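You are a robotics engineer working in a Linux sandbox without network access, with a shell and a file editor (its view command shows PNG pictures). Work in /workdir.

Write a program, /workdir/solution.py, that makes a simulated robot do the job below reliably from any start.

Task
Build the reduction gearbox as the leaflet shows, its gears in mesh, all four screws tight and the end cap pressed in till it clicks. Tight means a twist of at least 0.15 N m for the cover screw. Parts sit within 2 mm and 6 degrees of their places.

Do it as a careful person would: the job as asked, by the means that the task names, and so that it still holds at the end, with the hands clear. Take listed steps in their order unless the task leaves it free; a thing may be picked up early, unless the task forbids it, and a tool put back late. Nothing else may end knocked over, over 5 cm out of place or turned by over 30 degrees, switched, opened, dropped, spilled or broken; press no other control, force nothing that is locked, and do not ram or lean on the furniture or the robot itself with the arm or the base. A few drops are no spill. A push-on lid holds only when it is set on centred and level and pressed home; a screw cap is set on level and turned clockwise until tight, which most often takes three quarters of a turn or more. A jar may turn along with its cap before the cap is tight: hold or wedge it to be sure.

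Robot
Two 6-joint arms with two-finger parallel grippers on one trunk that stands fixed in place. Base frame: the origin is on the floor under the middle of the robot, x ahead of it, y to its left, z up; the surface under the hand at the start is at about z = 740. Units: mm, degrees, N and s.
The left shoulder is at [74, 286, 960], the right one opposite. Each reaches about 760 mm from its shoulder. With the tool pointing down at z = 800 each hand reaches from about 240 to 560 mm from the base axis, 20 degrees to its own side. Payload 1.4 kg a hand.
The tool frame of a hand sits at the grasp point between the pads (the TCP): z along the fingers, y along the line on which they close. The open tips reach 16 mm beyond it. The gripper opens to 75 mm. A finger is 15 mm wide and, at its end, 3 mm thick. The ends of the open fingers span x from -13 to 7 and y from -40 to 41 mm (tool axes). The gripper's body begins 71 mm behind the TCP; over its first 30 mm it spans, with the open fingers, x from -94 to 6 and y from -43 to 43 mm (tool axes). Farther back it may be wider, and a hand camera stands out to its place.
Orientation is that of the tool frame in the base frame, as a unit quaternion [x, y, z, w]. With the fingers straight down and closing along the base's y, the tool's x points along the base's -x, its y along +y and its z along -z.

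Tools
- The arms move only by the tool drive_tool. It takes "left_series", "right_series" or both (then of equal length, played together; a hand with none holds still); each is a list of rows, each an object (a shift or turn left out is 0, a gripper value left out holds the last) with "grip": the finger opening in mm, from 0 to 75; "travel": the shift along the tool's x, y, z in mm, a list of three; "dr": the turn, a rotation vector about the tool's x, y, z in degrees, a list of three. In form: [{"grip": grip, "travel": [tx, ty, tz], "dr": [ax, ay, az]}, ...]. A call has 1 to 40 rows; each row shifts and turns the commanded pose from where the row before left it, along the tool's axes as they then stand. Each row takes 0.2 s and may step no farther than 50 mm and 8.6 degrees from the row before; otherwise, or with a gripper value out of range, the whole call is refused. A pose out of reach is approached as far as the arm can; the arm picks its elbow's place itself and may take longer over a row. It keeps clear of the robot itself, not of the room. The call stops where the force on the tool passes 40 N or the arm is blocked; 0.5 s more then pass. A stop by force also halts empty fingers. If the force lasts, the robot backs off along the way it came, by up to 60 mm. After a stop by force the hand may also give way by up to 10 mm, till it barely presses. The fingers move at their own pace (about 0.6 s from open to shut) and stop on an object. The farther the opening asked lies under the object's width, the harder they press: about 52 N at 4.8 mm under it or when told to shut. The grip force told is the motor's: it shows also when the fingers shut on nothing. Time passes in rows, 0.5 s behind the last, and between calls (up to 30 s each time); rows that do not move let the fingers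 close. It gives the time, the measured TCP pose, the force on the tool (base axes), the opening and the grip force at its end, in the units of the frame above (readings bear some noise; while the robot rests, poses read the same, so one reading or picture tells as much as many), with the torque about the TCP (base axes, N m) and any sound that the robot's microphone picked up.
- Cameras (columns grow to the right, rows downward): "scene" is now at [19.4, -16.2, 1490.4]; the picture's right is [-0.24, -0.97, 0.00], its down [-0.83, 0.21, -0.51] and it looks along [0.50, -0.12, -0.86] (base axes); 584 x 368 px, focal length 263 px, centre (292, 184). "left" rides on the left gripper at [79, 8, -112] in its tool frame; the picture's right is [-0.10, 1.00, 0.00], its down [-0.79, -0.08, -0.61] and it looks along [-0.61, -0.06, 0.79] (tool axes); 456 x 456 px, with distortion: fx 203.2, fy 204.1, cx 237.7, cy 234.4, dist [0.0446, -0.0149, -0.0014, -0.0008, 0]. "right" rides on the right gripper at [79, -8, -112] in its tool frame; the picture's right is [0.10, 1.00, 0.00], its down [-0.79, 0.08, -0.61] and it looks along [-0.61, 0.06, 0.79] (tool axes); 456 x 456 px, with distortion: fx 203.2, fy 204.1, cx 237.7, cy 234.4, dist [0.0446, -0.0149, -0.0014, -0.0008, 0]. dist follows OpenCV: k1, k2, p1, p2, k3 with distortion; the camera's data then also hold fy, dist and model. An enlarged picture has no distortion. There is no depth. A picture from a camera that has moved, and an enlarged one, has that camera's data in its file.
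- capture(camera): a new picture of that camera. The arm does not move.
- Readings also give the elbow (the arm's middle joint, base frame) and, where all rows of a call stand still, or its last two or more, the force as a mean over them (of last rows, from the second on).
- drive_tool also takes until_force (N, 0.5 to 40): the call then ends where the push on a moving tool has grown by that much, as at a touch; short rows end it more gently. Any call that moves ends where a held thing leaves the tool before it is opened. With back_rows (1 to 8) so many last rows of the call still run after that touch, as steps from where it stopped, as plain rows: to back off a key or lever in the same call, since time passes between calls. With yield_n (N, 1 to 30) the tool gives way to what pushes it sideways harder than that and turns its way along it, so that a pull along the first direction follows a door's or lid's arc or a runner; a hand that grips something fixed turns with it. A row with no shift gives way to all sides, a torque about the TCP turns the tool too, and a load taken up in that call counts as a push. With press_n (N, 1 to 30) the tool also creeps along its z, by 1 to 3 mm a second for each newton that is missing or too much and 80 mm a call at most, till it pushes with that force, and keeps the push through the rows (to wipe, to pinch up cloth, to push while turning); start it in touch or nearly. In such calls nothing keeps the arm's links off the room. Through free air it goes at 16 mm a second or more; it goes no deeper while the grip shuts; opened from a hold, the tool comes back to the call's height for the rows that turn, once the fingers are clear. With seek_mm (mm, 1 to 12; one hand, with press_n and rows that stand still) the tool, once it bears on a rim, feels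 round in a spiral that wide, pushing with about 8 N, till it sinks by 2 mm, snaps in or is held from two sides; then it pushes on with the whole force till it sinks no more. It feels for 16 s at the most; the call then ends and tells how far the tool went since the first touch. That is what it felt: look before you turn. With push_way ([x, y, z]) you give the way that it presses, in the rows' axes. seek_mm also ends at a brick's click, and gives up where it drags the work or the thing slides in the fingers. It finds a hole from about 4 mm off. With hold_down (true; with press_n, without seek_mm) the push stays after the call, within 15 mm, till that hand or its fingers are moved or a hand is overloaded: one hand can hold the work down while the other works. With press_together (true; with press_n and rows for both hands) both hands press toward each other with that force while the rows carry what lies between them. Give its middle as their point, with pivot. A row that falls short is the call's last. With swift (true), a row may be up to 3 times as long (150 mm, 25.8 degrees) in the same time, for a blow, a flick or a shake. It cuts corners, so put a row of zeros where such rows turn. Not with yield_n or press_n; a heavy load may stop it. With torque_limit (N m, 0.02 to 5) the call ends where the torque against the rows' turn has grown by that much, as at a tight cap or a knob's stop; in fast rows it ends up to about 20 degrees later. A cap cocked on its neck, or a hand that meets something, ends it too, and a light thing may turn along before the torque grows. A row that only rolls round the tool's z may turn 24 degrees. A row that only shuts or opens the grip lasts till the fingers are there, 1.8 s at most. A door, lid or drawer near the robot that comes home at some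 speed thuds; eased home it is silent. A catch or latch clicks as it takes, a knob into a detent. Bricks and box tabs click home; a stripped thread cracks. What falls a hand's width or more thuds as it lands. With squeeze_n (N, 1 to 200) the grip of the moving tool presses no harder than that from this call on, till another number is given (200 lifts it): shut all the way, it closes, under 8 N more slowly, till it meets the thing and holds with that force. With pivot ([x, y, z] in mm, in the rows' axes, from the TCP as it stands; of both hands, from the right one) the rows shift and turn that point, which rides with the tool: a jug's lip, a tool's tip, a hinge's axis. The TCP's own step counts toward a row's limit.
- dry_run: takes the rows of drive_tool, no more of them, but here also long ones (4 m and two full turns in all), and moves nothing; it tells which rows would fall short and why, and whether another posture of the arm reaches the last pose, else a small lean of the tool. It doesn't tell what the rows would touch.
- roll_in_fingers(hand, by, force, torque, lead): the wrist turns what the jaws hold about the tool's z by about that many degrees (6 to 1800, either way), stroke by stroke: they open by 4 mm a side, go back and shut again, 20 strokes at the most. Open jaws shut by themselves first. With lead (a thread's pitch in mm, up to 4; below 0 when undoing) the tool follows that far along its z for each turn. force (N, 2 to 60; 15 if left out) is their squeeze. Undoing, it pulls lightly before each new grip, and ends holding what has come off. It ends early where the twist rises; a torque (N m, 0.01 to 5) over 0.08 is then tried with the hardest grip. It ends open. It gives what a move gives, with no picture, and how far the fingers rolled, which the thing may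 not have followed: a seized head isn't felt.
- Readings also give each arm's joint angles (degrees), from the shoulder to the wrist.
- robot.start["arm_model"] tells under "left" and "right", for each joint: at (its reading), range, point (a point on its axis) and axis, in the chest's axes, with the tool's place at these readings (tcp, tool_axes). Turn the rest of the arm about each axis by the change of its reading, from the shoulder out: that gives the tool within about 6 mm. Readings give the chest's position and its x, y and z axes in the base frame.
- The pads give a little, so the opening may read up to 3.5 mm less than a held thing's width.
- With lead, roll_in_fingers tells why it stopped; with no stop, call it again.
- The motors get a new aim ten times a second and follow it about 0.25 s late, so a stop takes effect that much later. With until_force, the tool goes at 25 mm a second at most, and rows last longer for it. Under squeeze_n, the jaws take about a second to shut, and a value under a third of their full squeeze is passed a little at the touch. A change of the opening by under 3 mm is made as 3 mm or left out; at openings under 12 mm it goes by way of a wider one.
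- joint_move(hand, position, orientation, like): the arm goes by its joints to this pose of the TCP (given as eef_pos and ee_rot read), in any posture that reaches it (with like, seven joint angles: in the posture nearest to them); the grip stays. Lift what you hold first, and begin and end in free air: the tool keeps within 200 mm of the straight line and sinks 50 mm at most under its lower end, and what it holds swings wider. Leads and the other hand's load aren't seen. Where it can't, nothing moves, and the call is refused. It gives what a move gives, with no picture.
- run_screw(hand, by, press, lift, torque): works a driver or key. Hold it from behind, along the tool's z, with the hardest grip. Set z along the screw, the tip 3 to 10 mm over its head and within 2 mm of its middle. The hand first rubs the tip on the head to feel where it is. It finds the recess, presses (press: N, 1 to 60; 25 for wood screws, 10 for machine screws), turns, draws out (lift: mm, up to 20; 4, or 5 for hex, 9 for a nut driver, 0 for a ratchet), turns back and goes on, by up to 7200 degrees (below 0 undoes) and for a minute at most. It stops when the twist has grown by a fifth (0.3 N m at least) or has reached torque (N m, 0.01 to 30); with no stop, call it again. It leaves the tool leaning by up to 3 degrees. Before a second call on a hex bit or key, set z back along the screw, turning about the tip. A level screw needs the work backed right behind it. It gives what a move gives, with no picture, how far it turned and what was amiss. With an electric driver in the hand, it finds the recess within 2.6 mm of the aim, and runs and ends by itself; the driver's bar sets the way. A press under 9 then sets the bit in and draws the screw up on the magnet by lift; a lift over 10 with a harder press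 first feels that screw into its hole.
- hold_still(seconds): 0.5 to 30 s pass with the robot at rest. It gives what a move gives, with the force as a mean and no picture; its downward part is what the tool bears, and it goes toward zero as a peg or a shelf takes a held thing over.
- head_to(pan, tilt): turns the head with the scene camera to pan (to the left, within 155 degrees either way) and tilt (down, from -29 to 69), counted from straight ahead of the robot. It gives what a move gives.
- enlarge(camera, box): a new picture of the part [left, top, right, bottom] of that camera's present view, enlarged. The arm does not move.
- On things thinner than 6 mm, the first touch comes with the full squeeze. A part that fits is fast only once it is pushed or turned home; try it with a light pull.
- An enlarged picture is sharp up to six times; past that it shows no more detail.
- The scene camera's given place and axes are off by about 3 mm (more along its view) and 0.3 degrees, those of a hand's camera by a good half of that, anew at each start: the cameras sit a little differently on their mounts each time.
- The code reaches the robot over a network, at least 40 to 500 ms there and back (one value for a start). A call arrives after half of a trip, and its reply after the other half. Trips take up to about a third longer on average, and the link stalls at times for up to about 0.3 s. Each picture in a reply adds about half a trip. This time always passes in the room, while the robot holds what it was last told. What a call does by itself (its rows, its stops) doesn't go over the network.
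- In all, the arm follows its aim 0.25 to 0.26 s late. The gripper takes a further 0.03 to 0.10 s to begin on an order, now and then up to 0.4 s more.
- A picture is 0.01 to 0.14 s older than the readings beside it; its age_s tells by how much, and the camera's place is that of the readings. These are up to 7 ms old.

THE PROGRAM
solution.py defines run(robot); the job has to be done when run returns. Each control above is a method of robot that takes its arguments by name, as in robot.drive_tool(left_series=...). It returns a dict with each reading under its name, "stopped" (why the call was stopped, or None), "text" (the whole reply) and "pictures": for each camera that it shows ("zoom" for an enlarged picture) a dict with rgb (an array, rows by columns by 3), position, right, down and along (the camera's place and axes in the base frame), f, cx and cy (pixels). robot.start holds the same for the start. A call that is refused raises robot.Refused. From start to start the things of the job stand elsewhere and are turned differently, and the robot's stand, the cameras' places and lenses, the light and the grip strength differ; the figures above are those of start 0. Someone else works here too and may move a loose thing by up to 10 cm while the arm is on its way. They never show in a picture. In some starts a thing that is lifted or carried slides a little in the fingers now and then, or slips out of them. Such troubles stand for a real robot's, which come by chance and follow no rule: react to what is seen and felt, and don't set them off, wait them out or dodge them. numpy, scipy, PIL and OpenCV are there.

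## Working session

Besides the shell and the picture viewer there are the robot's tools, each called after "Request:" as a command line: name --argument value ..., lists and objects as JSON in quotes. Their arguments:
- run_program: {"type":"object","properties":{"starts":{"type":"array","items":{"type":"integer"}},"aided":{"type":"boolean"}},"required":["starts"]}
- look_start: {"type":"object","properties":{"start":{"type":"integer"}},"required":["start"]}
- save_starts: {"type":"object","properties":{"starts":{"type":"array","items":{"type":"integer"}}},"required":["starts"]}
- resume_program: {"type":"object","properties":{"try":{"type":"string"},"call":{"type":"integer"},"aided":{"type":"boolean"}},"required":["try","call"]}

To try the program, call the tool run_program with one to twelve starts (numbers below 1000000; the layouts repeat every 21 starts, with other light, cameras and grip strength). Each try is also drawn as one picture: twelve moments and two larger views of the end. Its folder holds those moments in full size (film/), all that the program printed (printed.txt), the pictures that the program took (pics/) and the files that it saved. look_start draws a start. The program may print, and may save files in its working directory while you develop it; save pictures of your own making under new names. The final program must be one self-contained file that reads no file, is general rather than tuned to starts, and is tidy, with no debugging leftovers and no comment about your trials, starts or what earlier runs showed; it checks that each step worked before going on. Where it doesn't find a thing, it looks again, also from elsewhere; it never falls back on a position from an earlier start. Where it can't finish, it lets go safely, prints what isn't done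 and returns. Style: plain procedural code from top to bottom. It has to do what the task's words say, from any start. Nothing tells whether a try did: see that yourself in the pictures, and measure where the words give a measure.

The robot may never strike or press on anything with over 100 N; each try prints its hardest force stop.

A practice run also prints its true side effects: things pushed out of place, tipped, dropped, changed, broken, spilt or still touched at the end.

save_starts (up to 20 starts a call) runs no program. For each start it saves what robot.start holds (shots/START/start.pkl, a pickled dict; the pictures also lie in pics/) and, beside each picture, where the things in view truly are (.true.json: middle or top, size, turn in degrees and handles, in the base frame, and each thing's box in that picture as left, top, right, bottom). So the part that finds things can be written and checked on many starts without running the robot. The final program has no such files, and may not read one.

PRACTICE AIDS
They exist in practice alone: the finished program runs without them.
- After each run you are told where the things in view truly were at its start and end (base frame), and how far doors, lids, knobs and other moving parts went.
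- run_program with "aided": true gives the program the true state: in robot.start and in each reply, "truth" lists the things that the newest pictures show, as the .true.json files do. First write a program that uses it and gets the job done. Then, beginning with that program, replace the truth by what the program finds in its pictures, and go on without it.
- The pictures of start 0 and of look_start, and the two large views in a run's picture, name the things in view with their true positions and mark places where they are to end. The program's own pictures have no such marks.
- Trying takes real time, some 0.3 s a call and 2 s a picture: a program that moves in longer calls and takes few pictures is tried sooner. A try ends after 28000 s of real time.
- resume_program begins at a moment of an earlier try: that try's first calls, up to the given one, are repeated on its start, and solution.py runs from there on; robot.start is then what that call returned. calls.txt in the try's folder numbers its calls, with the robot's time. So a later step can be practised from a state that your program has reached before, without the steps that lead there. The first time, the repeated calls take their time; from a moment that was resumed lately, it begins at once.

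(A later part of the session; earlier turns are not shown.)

View /workdir/v/a.png

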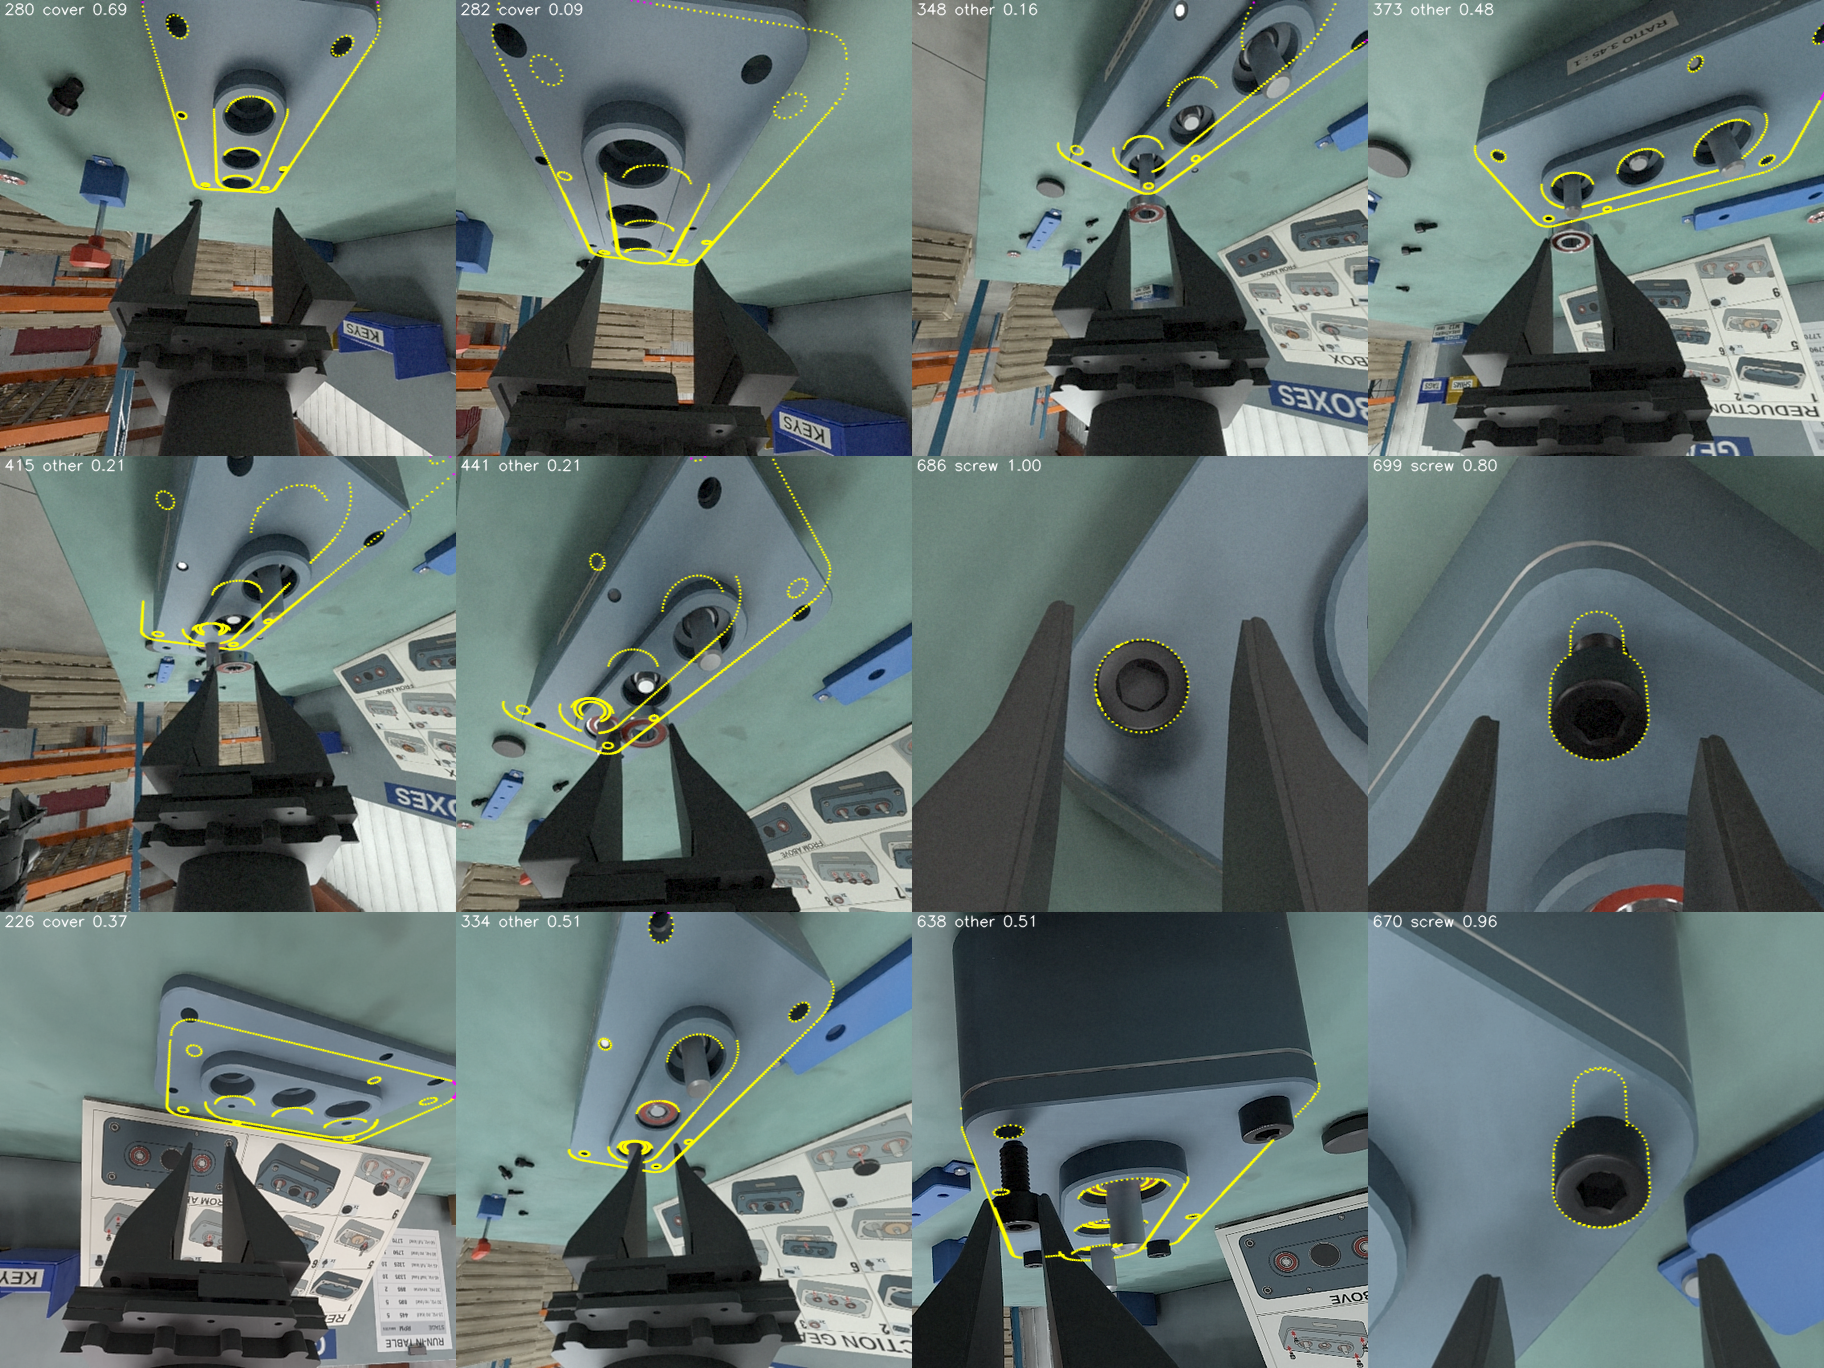

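```bash
cd /workdir; p(){ awk -v a=$2 -v b=$3 '{n=substr($1,2)+0} n>=a&&n<=b' runs/$1/log.txt | cut -c1-${4:-150}; }; p 031_start63 678 702; echo; p 031_start70 598 608;  p 031_start70 655 700; echo; p 031_start70 290 307; echo;  p 031_start77 174 209
```

```text
[678 1034s]    look r gearbox q 0.90 [ 1.1  1.1 -1.2  0.5 -0.4  0.1]
[680 1036s]    look r gearbox q 0.90 [ 0.5  0.6 -1.2  0.5 -0.4  0.1]
[680 1036s]   aligned 19 [-0.22 -0.47 21.29] lean 0.1
[681 1039s]   sink 12 ok [ 1.21 -0.39 13.21] lean 0.1 [-0.2, 0.4, 0.7]
[682 1040s]   sink 8 ok [0.66 0.19 8.52] lean 0.2 [0.0, -1.2, 2.5]
[685 1042s]    look r gearbox q 0.92 [-0.6  0.2 -1.2  0.5 -0.2 -0.1]
[686 1042s]    look r screw q 1.00 [ 3.1  0.2  1.1 -0.  -9.1 -0. ]
[686 1042s]   INSPECT screw [-76.89  37.17  49.1 ] lean 9.8
[686 1042s] TROUBLE the screw has missed its seat < ['require', 'install', 'persist', 'run', 'run']
[693 1048s]  SURVEY 10s yaw 87.0 scr[ 391 -125]L10 hou[433 -48] cap[ 389 -247] scr[ 601 -549]L78 scr[ 387 -427]L78
[693 1048s]  plan screw [ 390. -123.  789.] lean 10 right cost 0.05 final w 13 gap 6 tilts -0 0 0.4s
[693 1048s]  PICK screw right
[695 1065s]    look r screw q 0.83 [-3.6 -4.   0.9 -8.6  6.1 -0. ]
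[697 1066s]    look r screw q 0.72 [-0.   0.9 -0.2  4.   3.3  0. ]
[699 1067s]    look r screw q 0.80 [-0.5  0.6  0.3  2.   0.6  0. ]
[701 1069s]   picked 11.8 52.2 [0.1 0.  2.9 0.  0.4 0.1]
[702 1071s] STOP stopped in row 3 (right hand): the held thing left the tool; the commanded pose is now the
[702 1071s] TROUBLE stopped in row 3 (right hand): the held thing left the tool; the commanded pose is now the measured one < ['require', 'move', 'tra

[599 1162s]    look r gearbox q 0.82 [ 0.3 -0.3  2.4 -0.  -0.3  0.2]
[599 1162s]   aligned 19 [ 0.52  0.05 19.3 ] lean 0.3
[600 1165s]   sink 12 ok [ 0.26 -0.99 12.36] lean 0.3 [0.5, 0.5, 0.7]
[601 1166s]   sink 8 ok [ 1.48 -0.92  9.02] lean 0.6 [0.1, 0.0, 0.6]
[604 1169s]    look r gearbox q 0.78 [ 0.7  0.3  2.6 -0.1 -0.6 -0.1]
[605 1169s]    look r screw q 0.79 [-1.3  0.5 -5.1 -0.4  0.7  0. ]
[605 1169s]   INSPECT screw [ 79.63 -35.36  47.65] lean 0.2
[605 1169s]   strokes left tilt 15 range 180
[608 1186s]    look l gearbox q 0.81 [-3.  -2.3 -1.2 -0.1  0.2  0.3]
[657 1289s]    stroke [ 0.3 -0.3  1.5] z 816.3 10.5 0.18
[659 1292s]    look l screw q 0.68 [-0.7 -0.2  0.  -0.  -0.  -0. ]
[662 1298s] STOP stopped in row 4 (left hand): the torque grew by the amount asked; the commanded pose is n
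[662 1298s]    stroke [-6.9  0.7  1.1] z 815.7 11.2 -0.08
[664 1299s]    look l screw q 0.73 [1.  1.2 0.1 0.  0.  0. ]
[666 1303s] STOP stopped in row 5 (left hand): the torque grew by the amount asked; the commanded pose is n
[666 1303s]    stroke [-9.2  1.1  2.7] z 815.7 10.5 -0.22
[669 1308s]    look l gearbox q 0.79 [-2.6  0.6  0.2  0.1  0.4 -0.2]
[670 1308s]    look l screw q 0.96 [ 0.8  1.4  2.5 -0.9 -1.2  0. ]
[670 1308s]   INSPECT screw [ 81.59 -35.44  43.39] lean 1.5
[670 1308s] TROUBLE the screw isn't home < ['require', 'install', 'persist', 'run', 'run']
[677 1317s]  SURVEY 11s yaw 106.4 scr[483  21] hou[470 -65] cap[ 658 -186]
[677 1317s]  SCAN screw
[683 1345s]  scanned [array([483.,  21., 783.]), array([ 508., -554.,  742.])]
[683 1345s]   strokes left tilt 15 range 180
[686 1359s]    look l gearbox q 0.76 [-0.4 -1.9 -0.4 -0.6 -0.   0.6]
[687 1359s]    look l screw q 1.00 [-0.8  1.6 -2.  -0.5  1.1 -0. ]
[687 1359s]   INSPECT screw [ 79.94 -35.07  41.35] lean 1.4
[690 1365s]    look l screw q 0.89 [-0.8 -0.7 -0.   0.  -0.   0. ]
[693 1370s] STOP stopped in row 4 (left hand): the torque grew by the amount asked; the commanded pose is n
[693 1370s]    stroke [-7.2  1.5  3.2] z 815.9 10.5 -0.12
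[695 1372s]    look l screw q 0.77 [-0.1 -0.4  0.1  0.  -0.   0. ]
[696 1375s] STOP stopped in row 7 (left hand): the torque grew by the amount asked; the commanded pose is n
[696 1375s]    stroke [-5.6  1.2  2.8] z 815.9 10.5 0.0
[699 1380s]    look l gearbox q 0.80 [-1.1  0.1 -0.6 -0.   0.2 -0. ]
[700 1380s]    look l screw q 0.96 [ 0.4 -0.4  1.3 -1.2  1.6 -0. ]
[700 1380s]   INSPECT screw [ 80.39 -35.4   42.16] lean 2.0
[700 1380s] ==== STEP 14 screw
[700 1380s]  plan screw [ 508. -554.  742.] lean 76 left cost inf final w 13 gap 6 tilts -76 0 0.4s
[700 1380s] TROUBLE the screw can't be grasped where it lies < ['require', 'fetch', 'install', 'persist', 'run', 'run']

[290 565s]   sink 17 ok [-0.12 -0.78 18.2 ] lean 0.1 [1.8, 1.1, 1.1]
[291 567s]   sink 9 ok [-0.4   0.12  9.11] lean 0.3 [-0.5, 0.5, 1.6]
[294 570s]    look r gearbox q 0.73 [ 2.3  0.4  1.5 -0.2 -0.1  0.2]
[295 570s]    look r bearing q 0.99 [ 0.1 -0.3 -1.8 -2.9  2.9  0. ]
[295 570s]   INSPECT bearing [-45.16   0.39  63.75] lean 3.9
[297 575s]    look r gearbox q 0.80 [-0.  -0.4  1.  -0.4 -0.3 -0. ]
[299 578s]    look r gearbox q 0.76 [ 0.9 -1.   1.8 -0.5 -0.3 -0.1]
[301 581s]    look r gearbox q 0.79 [ 0.6  0.4  0.9 -0.3 -0.2  0.1]
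[302 583s]    strain [-0. -0. -7.  0.  0.  0.] at [ 481.9 -108.3  827.2] aim-here [ 0.6  0.1 -6.7] -0.0 F [0.2, -0.1, 1.5] open 18.7
[303 586s] STOP stopped in row 6 (right hand): the force on the tool passed its limit at 40 N (the reading
[306 588s]    look r gearbox q 0.81 [-0.3 -0.9  1.6 -0.5 -0.3 -0.1]
[307 588s]    look r bearing q 1.00 [-0.5  0.6 -2.5 -0.6  0.2  0. ]
[307 588s]   INSPECT bearing [-45.21   0.31  54.52] lean 0.6
[307 588s] ==== STEP 9 bearing
[307 588s]  plan bearing [462. 263. 740.] lean 0 left cost 0.78 final w 28 gap 6 tilts 28 28 0.2s
[307 588s]  PICK bearing left

[174 243s]    look l gearbox q 0.95 [-0.2 -2.   1.7 -0.2 -0.4  0.8]
[175 243s]    look l gearbox q 0.94 [ 0.3 -0.3  1.6 -0.3 -0.4 -0. ]
[177 245s]    look l gearbox q 0.94 [ 0.8  0.2  1.7 -0.2 -0.4  0.2]
[177 245s]   aligned 62 [ 0.85 -0.43 62.53] lean 0.3
[178 245s]    look l gearbox q 0.94 [ 0.4 -0.1  1.8 -0.2 -0.5  0. ]
[180 248s]    look l gearbox q 0.96 [-0.8  0.4  1.3 -0.3  0.3 -0.7]
[182 249s]    look l gearbox q 0.94 [ 0.3 -1.3  1.7 -0.5  0.2  0.3]
[184 251s]    look l gearbox q 0.96 [ 0.4  0.1  1.8 -0.3  0.4 -0.1]
[186 252s]    look l gearbox q 0.95 [-0.5 -0.8  1.6 -0.5  0.5 -0.3]
[186 252s]   aligned 16 [ 1.96  0.52 17.27] lean 0.2
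[187 254s]   sink 8 ok [ 1.05 -1.63 10.05] lean 0.3 [-1.0, 0.1, 1.0]
[188 256s]    WIGGLE from [ 1.6 -4.1  3.3]
[189 262s]   sink 3 ok [10.4  -0.44  6.66] lean 1.7 [2.5, -2.3, 2.3]
[190 263s]    WIGGLE from [ 6.2 -4.   6.5]
[192 270s]   sink -1 BLOCKED [-7.18 -0.43 14.19] lean 1.2 [0.6, -0.8, -3.4]
[193 270s]    look l pinion q 0.73 [-4.2  0.5  0.4  0.2  3.3  0. ]
[194 270s]    look l gearbox q 0.95 [-1.9  0.4  1.6 -0.5  0.   0.4]
[196 272s]    look l gearbox q 0.95 [-0.1 -0.2  1.8 -0.5  0.3 -0.4]
[198 274s]    look l gearbox q 0.89 [ 0.1 -0.6  1.6 -0.4  0.6 -0.2]
[200 275s]    look l gearbox q 0.93 [ 0.2 -1.4  1.8 -0.6  0.4  0.4]
[202 276s]    look l gearbox q 0.92 [-0.8 -0.2  1.6 -0.6  0.3  0.1]
[202 276s]   aligned 16 [ 0.67  0.08 17.46] lean 0.1
[203 278s]   sink 8 ok [0.39 0.65 8.99] lean 0.2 [-0.7, -0.2, -0.4]
[204 280s]   sink 3 ok [ 0.05 -0.82  2.61] lean 0.2 [0.2, 0.6, -0.4]
[205 281s]   sink -1 ok [ 0.67 -1.05  0.43] lean 0.3 [-1.9, 1.5, 3.6]
[208 283s]    look l gearbox q 0.95 [-1.8 -0.2  1.1 -0.7 -0.1  0.2]
[209 283s]    look l pinion q 0.82 [-1.5  1.2 -1.2 -0.3  0.8 -0. ]
[209 283s]   INSPECT pinion [-44.76   0.22   7.6 ] lean 0.5
[209 283s] ==== STEP 7 cover
[209 283s]  SLIDE plan cover right 8.6 [656. -38.] -> [576. -78.] yaw 88 -> 58 w 8.5 at [-63.   3.] tilt 42 ['cap'] 4.2s
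[209 283s]  plan cap [561. -59. 740.] lean 0 right cost 0.77 final w 34 gap 6 tilts 28 28 0.2s
[209 283s]  PICK cap right
```

```bash
cd /workdir && wc -l src/*.py && cat src/1_base.py src/2_shapes.py
```

```text
  197 src/1_base.py
  147 src/2_shapes.py
  203 src/3_vision.py
  215 src/4_survey.py
  251 src/5_motion.py
  331 src/6_grasps.py
  279 src/7_steps.py
   28 src/9_run.py
 1651 total
"""Builds the reduction gearbox of the leaflet.

The head camera maps the bench. The hand cameras fit outline models of the parts, first to
calibrate the arms and then to guide every grasp and every insertion. Lengths are in mm, angles
in degrees, and a pose is a 4 x 4 matrix in the base frame.
"""
from contextlib import suppress

import cv2
import numpy as np
from numpy.linalg import inv, norm
from scipy.optimize import least_squares
from scipy.spatial.transform import Rotation

X, Y, Z = np.eye(3)
BENCH = 740.0
SIDE = {"left": 1, "right": -1}
LIMITS = np.array([[-148, 173], [-88, 118], [2, 175], [-88, 88], [2, 178], [-118, 118]], float)
STIFFNESS = np.radians([250, 250, 250, 11, 11, 9.5])   # of the joints, in N m a degree

state = {}   # the robot, its last readings and all that has been measured in this run


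class Trouble(Exception):
    """A check has failed."""


def require(condition, trouble):
    if not condition:
        raise Trouble(trouble)


# ---------------------------------------------------------------- poses

def frame(place=(0, 0, 0), axes=np.eye(3)):
    place, axes = np.asarray(place, float), np.asarray(axes, float)
    pose = np.zeros(np.broadcast_shapes(place.shape[:-1], axes.shape[:-2]) + (4, 4))
    pose[..., :3, :3], pose[..., :3, 3], pose[..., 3, 3] = axes, place, 1
    return pose


def turn(axis, degrees):
    """The pose (or poses) that turns about a unit axis."""
    vectors = np.radians(degrees)[..., None] * axis
    axes = Rotation.from_rotvec(vectors.reshape(-1, 3)).as_matrix()
    return frame(axes=axes.reshape(vectors.shape[:-1] + (3, 3)))


def twist(six):
    return frame(six[:3], Rotation.from_rotvec(six[3:], degrees=True).as_matrix())


def untwist(pose):
    return np.r_[pose[:3, 3], Rotation.from_matrix(pose[:3, :3]).as_rotvec(degrees=True)]


def apply(pose, points):
    """Points of a frame in the frame above; for several poses, one set of points for each."""
    shift = pose[..., None, :3, 3] if pose.ndim > 2 else pose[:3, 3]
    return np.asarray(points, float) @ np.swapaxes(pose[..., :3, :3], -1, -2) + shift


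def raised(pose, height):
    return frame(np.asarray(height, float)[..., None] * Z) @ pose


def heading(vector):
    return np.degrees(np.arctan2(vector[..., 1], vector[..., 0]))


def lean(pose):
    return np.degrees(np.arccos(np.clip(pose[..., 2, 2], -1, 1)))


def standing(x, y, yaw=0.0):
    return frame([x, y, BENCH]) @ turn(Z, yaw)


def pointing(azimuth, tilt):
    """Tool axes with a level closing line; the fingers lean from straight down toward the azimuth."""
    return turn(Z, azimuth) @ turn(Y, 180 - np.asarray(tilt, float))


# ---------------------------------------------------------------- kinematics

def arm_base(hand):
    return np.array([60, 300 * SIDE[hand], 960.0])


def forward(hand, joints):
    s, q = SIDE[hand], np.moveaxis(np.asarray(joints, float), -1, 0)
    return (frame(arm_base(hand)) @ turn(Z, -s * q[0]) @ frame([20, 0, 0]) @ turn(Y, q[1])
            @ frame([0, 0, 264]) @ turn(Y, q[2]) @ frame([-60, 0, 245]) @ turn(Y, q[3])
            @ frame([0, 0, 73.9]) @ turn(X, s * (90 - q[4])) @ turn(Z, -s * q[5]) @ frame([44.2, 0, 166.3]))


def inverse(hand, pose):
    """Joint angles for tool poses, and the room left to the nearest limit of reach or angle."""
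    s, axes = SIDE[hand], pose[..., :3, :3]
    wrist = pose[..., :3, 3] - axes @ [44.2, 0, 166.3] - arm_base(hand)
    swing = heading(wrist)
    local = turn(Z, -swing)[..., :3, :3] @ axes
    side = np.arcsin(np.clip(-local[..., 1, 2], -1, 1))
    pitch = np.arctan2(local[..., 0, 2], local[..., 2, 2]) % (2 * np.pi)
    roll = np.arctan2(local[..., 1, 0], local[..., 1, 1])
    out = np.hypot(wrist[..., 0], wrist[..., 1]) - 20 - 73.9 * np.sin(pitch)
    up = wrist[..., 2] - 73.9 * np.cos(pitch)
    span, forearm = np.hypot(out, up), np.hypot(60, 245)
    bend = np.arccos(np.clip((span ** 2 - 264 ** 2 - forearm ** 2) / (2 * 264 * forearm), -1, 1))
    shoulder = np.arctan2(out, up) - np.arctan2(forearm * np.sin(bend), 264 + forearm * np.cos(bend))
    elbow = bend + np.arctan2(60, 245)
    joints = np.degrees(np.stack([-s * np.radians(swing), shoulder, elbow, pitch - shoulder - elbow,
                                  np.pi / 2 - s * side, -s * roll], -1))
    angle_room = np.minimum(joints - LIMITS[:, 0], LIMITS[:, 1] - joints).min(-1)
    return joints, np.minimum(2 * angle_room, 264 + forearm - span)


def room(hand, pose):
    """How far tool poses are from the arm's limits, given the offsets of its joint readings."""
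    joints, left = inverse(hand, pose)
    joints = joints - state["offsets"][hand]
    return np.minimum(left, 2 * np.minimum(joints - LIMITS[:, 0], LIMITS[:, 1] - joints).min(-1))


def jacobian(hand, pose):
    """For each joint, the tool's shift in metres and its turn in radians for a radian of it."""
    joints = inverse(hand, pose)[0]
    here = forward(hand, joints)
    moves = np.array([untwist(inv(here) @ moved) for moved in forward(hand, joints + 0.01 * np.eye(6))])
    return np.c_[moves[:, :3] @ here[:3, :3].T * np.degrees(0.1), moves[:, 3:] @ here[:3, :3].T * 100]


def straining(hand, pose, load):
    """What to command so that the soft arm stands at a pose and exerts a force and a torque there."""
    return shifted_joints(hand, pose, jacobian(hand, pose) @ load / STIFFNESS)


# ---------------------------------------------------------------- readings and plain moves

def call(control, **arguments):
    try:
        reply = getattr(state["robot"], control)(**arguments)
    except state["robot"].Refused as refusal:
        raise Trouble(f"the robot has refused a call ({refusal})")
    state["read"].update(reply)
    state["heard"] += str(reply.get("heard", ""))
    return reply


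def read_pose(hand):
    read = state["read"]
    return frame(read[hand + "_eef_pos"], Rotation.from_quat(read[hand + "_ee_rot"]).as_matrix())


def opening(hand):
    return state["read"][hand + "_opening"]


def shifted_joints(hand, pose, offsets):
    joints = inverse(hand, pose)[0]
    return forward(hand, joints + offsets) @ inv(forward(hand, joints)) @ pose


def tool(hand):
    """Where the tool truly is."""
    return shifted_joints(hand, read_pose(hand), state["offsets"][hand])


def drive(hand, poses, grip=None, step=40.0, rest=0, start=None, **options):
    """Sets the fingers, takes the tool through the poses on straight lines, and rests for some rows. The
    rows count from where the tool is, which makes up for its lag, or else from a commanded start."""
    rows = [] if grip is None else [{"grip": float(np.clip(grip, 0, 75))}]
    here = read_pose(hand) if start is None else shifted_joints(hand, start, -state["offsets"][hand])
    for pose in poses:
        goal = shifted_joints(hand, pose, -state["offsets"][hand])
        shift, spin = goal[:3, 3] - here[:3, 3], untwist(inv(here) @ goal)[3:]
        count = int(max(norm(shift) / step, norm(spin) / (25 if options.get("swift") else 8))) + 1
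        for _ in range(count):
            row = np.r_[shift @ here[:3, :3], spin] / count
            rows.append({"travel": row[:3].tolist(), "dr": row[3:].tolist()})
            here = here @ twist(row)
    rows += [{} for _ in range(rest)]
    for first in range(0, len(rows), 40):
        reply = call("drive_tool", **{hand + "_series": rows[first:first + 40]}, **options)
        if reply["stopped"]:
            break
    return reply


def move(hand, poses, **options):
    """A drive that is meant to meet nothing hard and to lose nothing."""
    stopped = drive(hand, poses, rest=1, **options)["stopped"]
    require(not stopped, stopped)


def set_grip(hand, width, **options):
    return drive(hand, [], grip=width, **options)


# ---------------------------------------------------------------- shapes of the parts
# A block is (x, y, half length, half width, corner radius, bottom, top). A rim is the outline of a
# block at one height, with +1 where its inside is the brighter side, -1 the darker, 0 either.
# The two rims of a CHAMFER are easily mixed up, so in sharp views they count only where they hide what is behind.

CHAMFER = 2
COUNTS = {"bearing": 6, "output": 1, "cluster": 1, "pinion": 1, "cover": 1, "screw": 4, "cap": 1}
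SHAFTS = ("output", "cluster", "pinion")
FLANGE, POCKET_FLOOR = 49.0, 6.6
POCKETS = (-45, 0, 45)
SCREW_HOLES = [(x, y) for x in (-80, 80) for y in (-35, 35)]
DOWELS = [(30, 42.5), (-30, -42.5)]


def disc(radius, bottom, top, x=0, y=0):
    return x, y, radius, radius, radius, bottom, top


def ring(radius, height, polarity=0, x=0, y=0):
    return x, y, radius, radius, radius, height, polarity


def outline(x, y, half_x, half_y, radius, height, step):
    """Points and counter-clockwise tangents round a rectangle with round corners."""
    points, normals = [], []
    for k, signs in enumerate(((1, 1), (-1, 1), (-1, -1), (1, -1))):
        corner = np.multiply(signs, [half_x - radius, half_y - radius])
        count = max(4, int(1.57 * radius / step))
        angles = (k + (np.arange(count) + 0.5) / count) * np.pi / 2
        normals.append(np.c_[np.cos(angles), np.sin(angles)])
        points.append(corner + radius * normals[-1])
        out = np.array([np.cos((k + 1) * np.pi / 2), np.sin((k + 1) * np.pi / 2)])
        along = np.arange(step / 2, 2 * abs(corner[k % 2]), step)
        normals.append(np.tile(out, (len(along), 1)))
        points.append(corner + radius * out + np.outer(along, [-out[1], out[0]]))
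    points, normals = np.vstack(points) + [x, y], np.vstack(normals)
    level = np.zeros(len(points))
    return np.c_[points, level + height], np.c_[-normals[:, 1], normals[:, 0], level]


def shape(blocks, rims, rods=(), hollows=(), step=1.0, dark=False):
    """An outline model. Rods show their two sides; of a dark thing only the silhouette counts."""
    lines = [outline(*rim[:6], step) for rim in rims]
    return {"blocks": blocks, "hollows": hollows, "rods": rods, "dark": dark,
            "points": np.vstack([points for points, _ in lines]),
            "tangents": np.vstack([tangents for _, tangents in lines]),
            "polarity": np.concatenate([[rim[6]] * len(line[0]) for rim, line in zip(rims, lines)])}


def shaft_shape(length, gears):
    """A shaft with gears, each given as (root radius, bottom, top) from the lowest up."""
    root, _, top = gears[-1]
    blocks = [disc(4.5, 0, length), disc(5.82, 1.4, length - 1.4), disc(8.55, 8, 45.5)]
    blocks += [disc(*gear) for gear in gears] + [disc(r + 4.4, low + 1.5, high - 2) for r, low, high in gears]
    rims = [ring(4.5, length), ring(5.82, length - 1.4), ring(8.55, 45.5), ring(root, top)]
    return shape(blocks, rims, [(5.82, 48.5, length - 2), (8.55, top + 1, 45), (8.55, 8.5, gears[0][1])])


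SHAPES = {
    "housing": shape(
        [(0, 0, 94, 48, 13, 0, FLANGE)] + [disc(2.95, 0, 56.7, *at) for at in DOWELS],
        [(0, 0, 94, 48, 13.2, FLANGE, 1), (0, 0, 82, 37, 34.4, FLANGE, -1)]
        + [ring(3.3, FLANGE, -1, *at) for at in SCREW_HOLES]
        + [ring(*size, x) for x in POCKETS for size in ((15.2, 13.5, -1), (14.1, POCKET_FLOOR, 1))],
        hollows=[(0, 0, 82, 37, 34.4, 13.5, 60)] + [disc(14.12, POCKET_FLOOR, 20, x) for x in POCKETS], step=2.0),
    "cover": shape(
        [(0, 0, 93.7, 47.8, 12.7, 0, 6.75), (0, 0, 92.7, 46.8, 12, 0, 7.9), (0, 0, 66, 21, 21, 0, 16.4),
         (0, 0, 64.6, 19.6, 19.6, 0, 18)],
        [(0, 0, *size, CHAMFER) for size in ((93.75, 47.8, 12.7, 0.35), (93.75, 47.8, 12.7, 6.75), (92.7, 46.8, 12, 7.9),
                                             (66, 21, 21, 16.4), (64.6, 19.6, 19.6, 18))]
        + [ring(4.11, 7.9, -1, *at) for at in SCREW_HOLES] + [ring(2.97, 7.9, 0, *at) for at in DOWELS]
        + [ring(*size, CHAMFER, x) for x in POCKETS for size in ((14.12, 16.8), (15.2, 18))],
        hollows=[disc(14.12, 6, 30, x) for x in POCKETS] + [disc(15.2, 16.8, 30, x) for x in POCKETS]
        + [disc(9.2, -5, 30, x) for x in POCKETS] + [disc(4.1, -5, 30, *at) for at in SCREW_HOLES], step=1.5),
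    "bearing": shape([disc(14, 1, 6.9), disc(13, 0, 8)], [ring(8.42, 8), ring(11.74, 8)], step=0.7),
    "cap": shape([disc(14, 0, 4), disc(17, 3.9, 10.8), disc(15.8, 4, 12)],
                 [ring(17, 10.8), ring(17, 3.9), ring(15.8, 12)], [(17, 4, 10.8)], dark=True),
    "screw": shape([disc(3.0, 0, 16), disc(3.8, 0.9, 16), disc(6.5, 16, 23.5), disc(6.0, 16, 24)],
                   [ring(3.0, 0), ring(3.8, 0.9), ring(6.5, 16), ring(6.5, 23.5), ring(6.0, 24)],
                   [(3.8, 1, 16), (6.5, 16, 23.5)], step=0.7, dark=True),
    "output": shaft_shape(80, [(26.5, 8.5, 21.1)]),
    "cluster": shaft_shape(55.5, [(13.05, 8.5, 21.1), (26.5, 24, 36.7)]),
    "pinion": shaft_shape(80, [(13.05, 24, 37)]),
}

# One finger's outline as the hand camera sees it, with y counted from the finger's inner face.
FINGER_EDGE = np.array([[6.28, 14.79, -30.04], [5.89, 7.59, -12.08], [5.66, 2.7, 16.15],
                        [4.99, 0.1, 15.39], [-6.12, -0.11, 14.41], [-28.46, 0.47, -11.46]])
# Its cross sections: z, x of the back, x of the front, thickness.
FINGER_CUTS = np.array([[-58, -94, 7, 25], [-43, -70, 7, 20], [-30, -49, 7, 15], [-12, -30, 6.5, 7.6],
                        [1, -19, 6.5, 5.4], [16, -6, 6, 2.7]])


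def block_distance(points, block):
    x, y, half_x, half_y, radius, bottom, top = block
    u, v = abs(points[..., 0] - x) - half_x + radius, abs(points[..., 1] - y) - half_y + radius
    flat = np.hypot(np.maximum(u, 0), np.maximum(v, 0)) + np.minimum(np.maximum(u, v), 0) - radius
    return np.maximum(flat, np.maximum(bottom - points[..., 2], points[..., 2] - top))


def distance(model, points):
    """Signed distance of points, given in the model's own frame, from its body."""
    if "parts" in model:
        return np.min([distance(part, apply(inv(seat), points)) for part, seat in model["parts"]], 0)
    gap = np.min([block_distance(points, block) for block in model["blocks"]], 0)
    for hollow in model["hollows"]:
        gap = np.maximum(gap, -block_distance(points, hollow))
    return gap


def gearbox_shape():
    """The outline model of the gearbox as far as it is built, in the housing's frame."""
    parts = [("housing", np.eye(4))] + state["built"]
    shown = ("cover" if "cover" in dict(parts) else "housing", "bearing")
    edged = [(SHAPES[kind], seat) for kind, seat in parts if kind in shown]
    return {"parts": [(SHAPES[kind], seat) for kind, seat in parts], "dark": False,
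            "points": np.vstack([apply(seat, model["points"]) for model, seat in edged]),
            "tangents": np.vstack([model["tangents"] @ seat[:3, :3].T for model, seat in edged]),
            "polarity": np.concatenate([model["polarity"] for model, _ in edged])}


def block_points(block, step):
    return np.vstack([outline(*block[:5], height, step)[0] for height in block[5:]])


def finger_points(width, side):
    """Points on the two faces of one finger, in the tool frame."""
    z = np.r_[-58:-10:8, -10:15:4, 16]
    back, front, thick = (np.interp(z, FINGER_CUTS[:, 0], FINGER_CUTS[:, k]) for k in (1, 2, 3))
    return np.vstack([np.c_[back + share * (front - back), side * (width / 2 + y), z]
                      for share in np.linspace(0, 1, 7) for y in (0 * z, thick)])


def both_fingers(width):
    return np.vstack([finger_points(width, 1), finger_points(width, -1)])


def body_blocks(hand):
    """The gripper's body, the wrist and the hand camera, in the tool frame."""
    return [(-44, 0, 51, 44, 5, -100, -58), (-44, 0, 36, 29, 5, -100, -58), (-44, 0, 21, 14, 5, -100, -58),
            disc(32, -170, -100, -44), (85, 8 * SIDE[hand], 15, 15, 2, -132, -102), (35, 0, 45, 8, 2, -126, -112)]


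def body_points(hand):
    return np.vstack([block_points(block, 14) for block in body_blocks(hand)])
```

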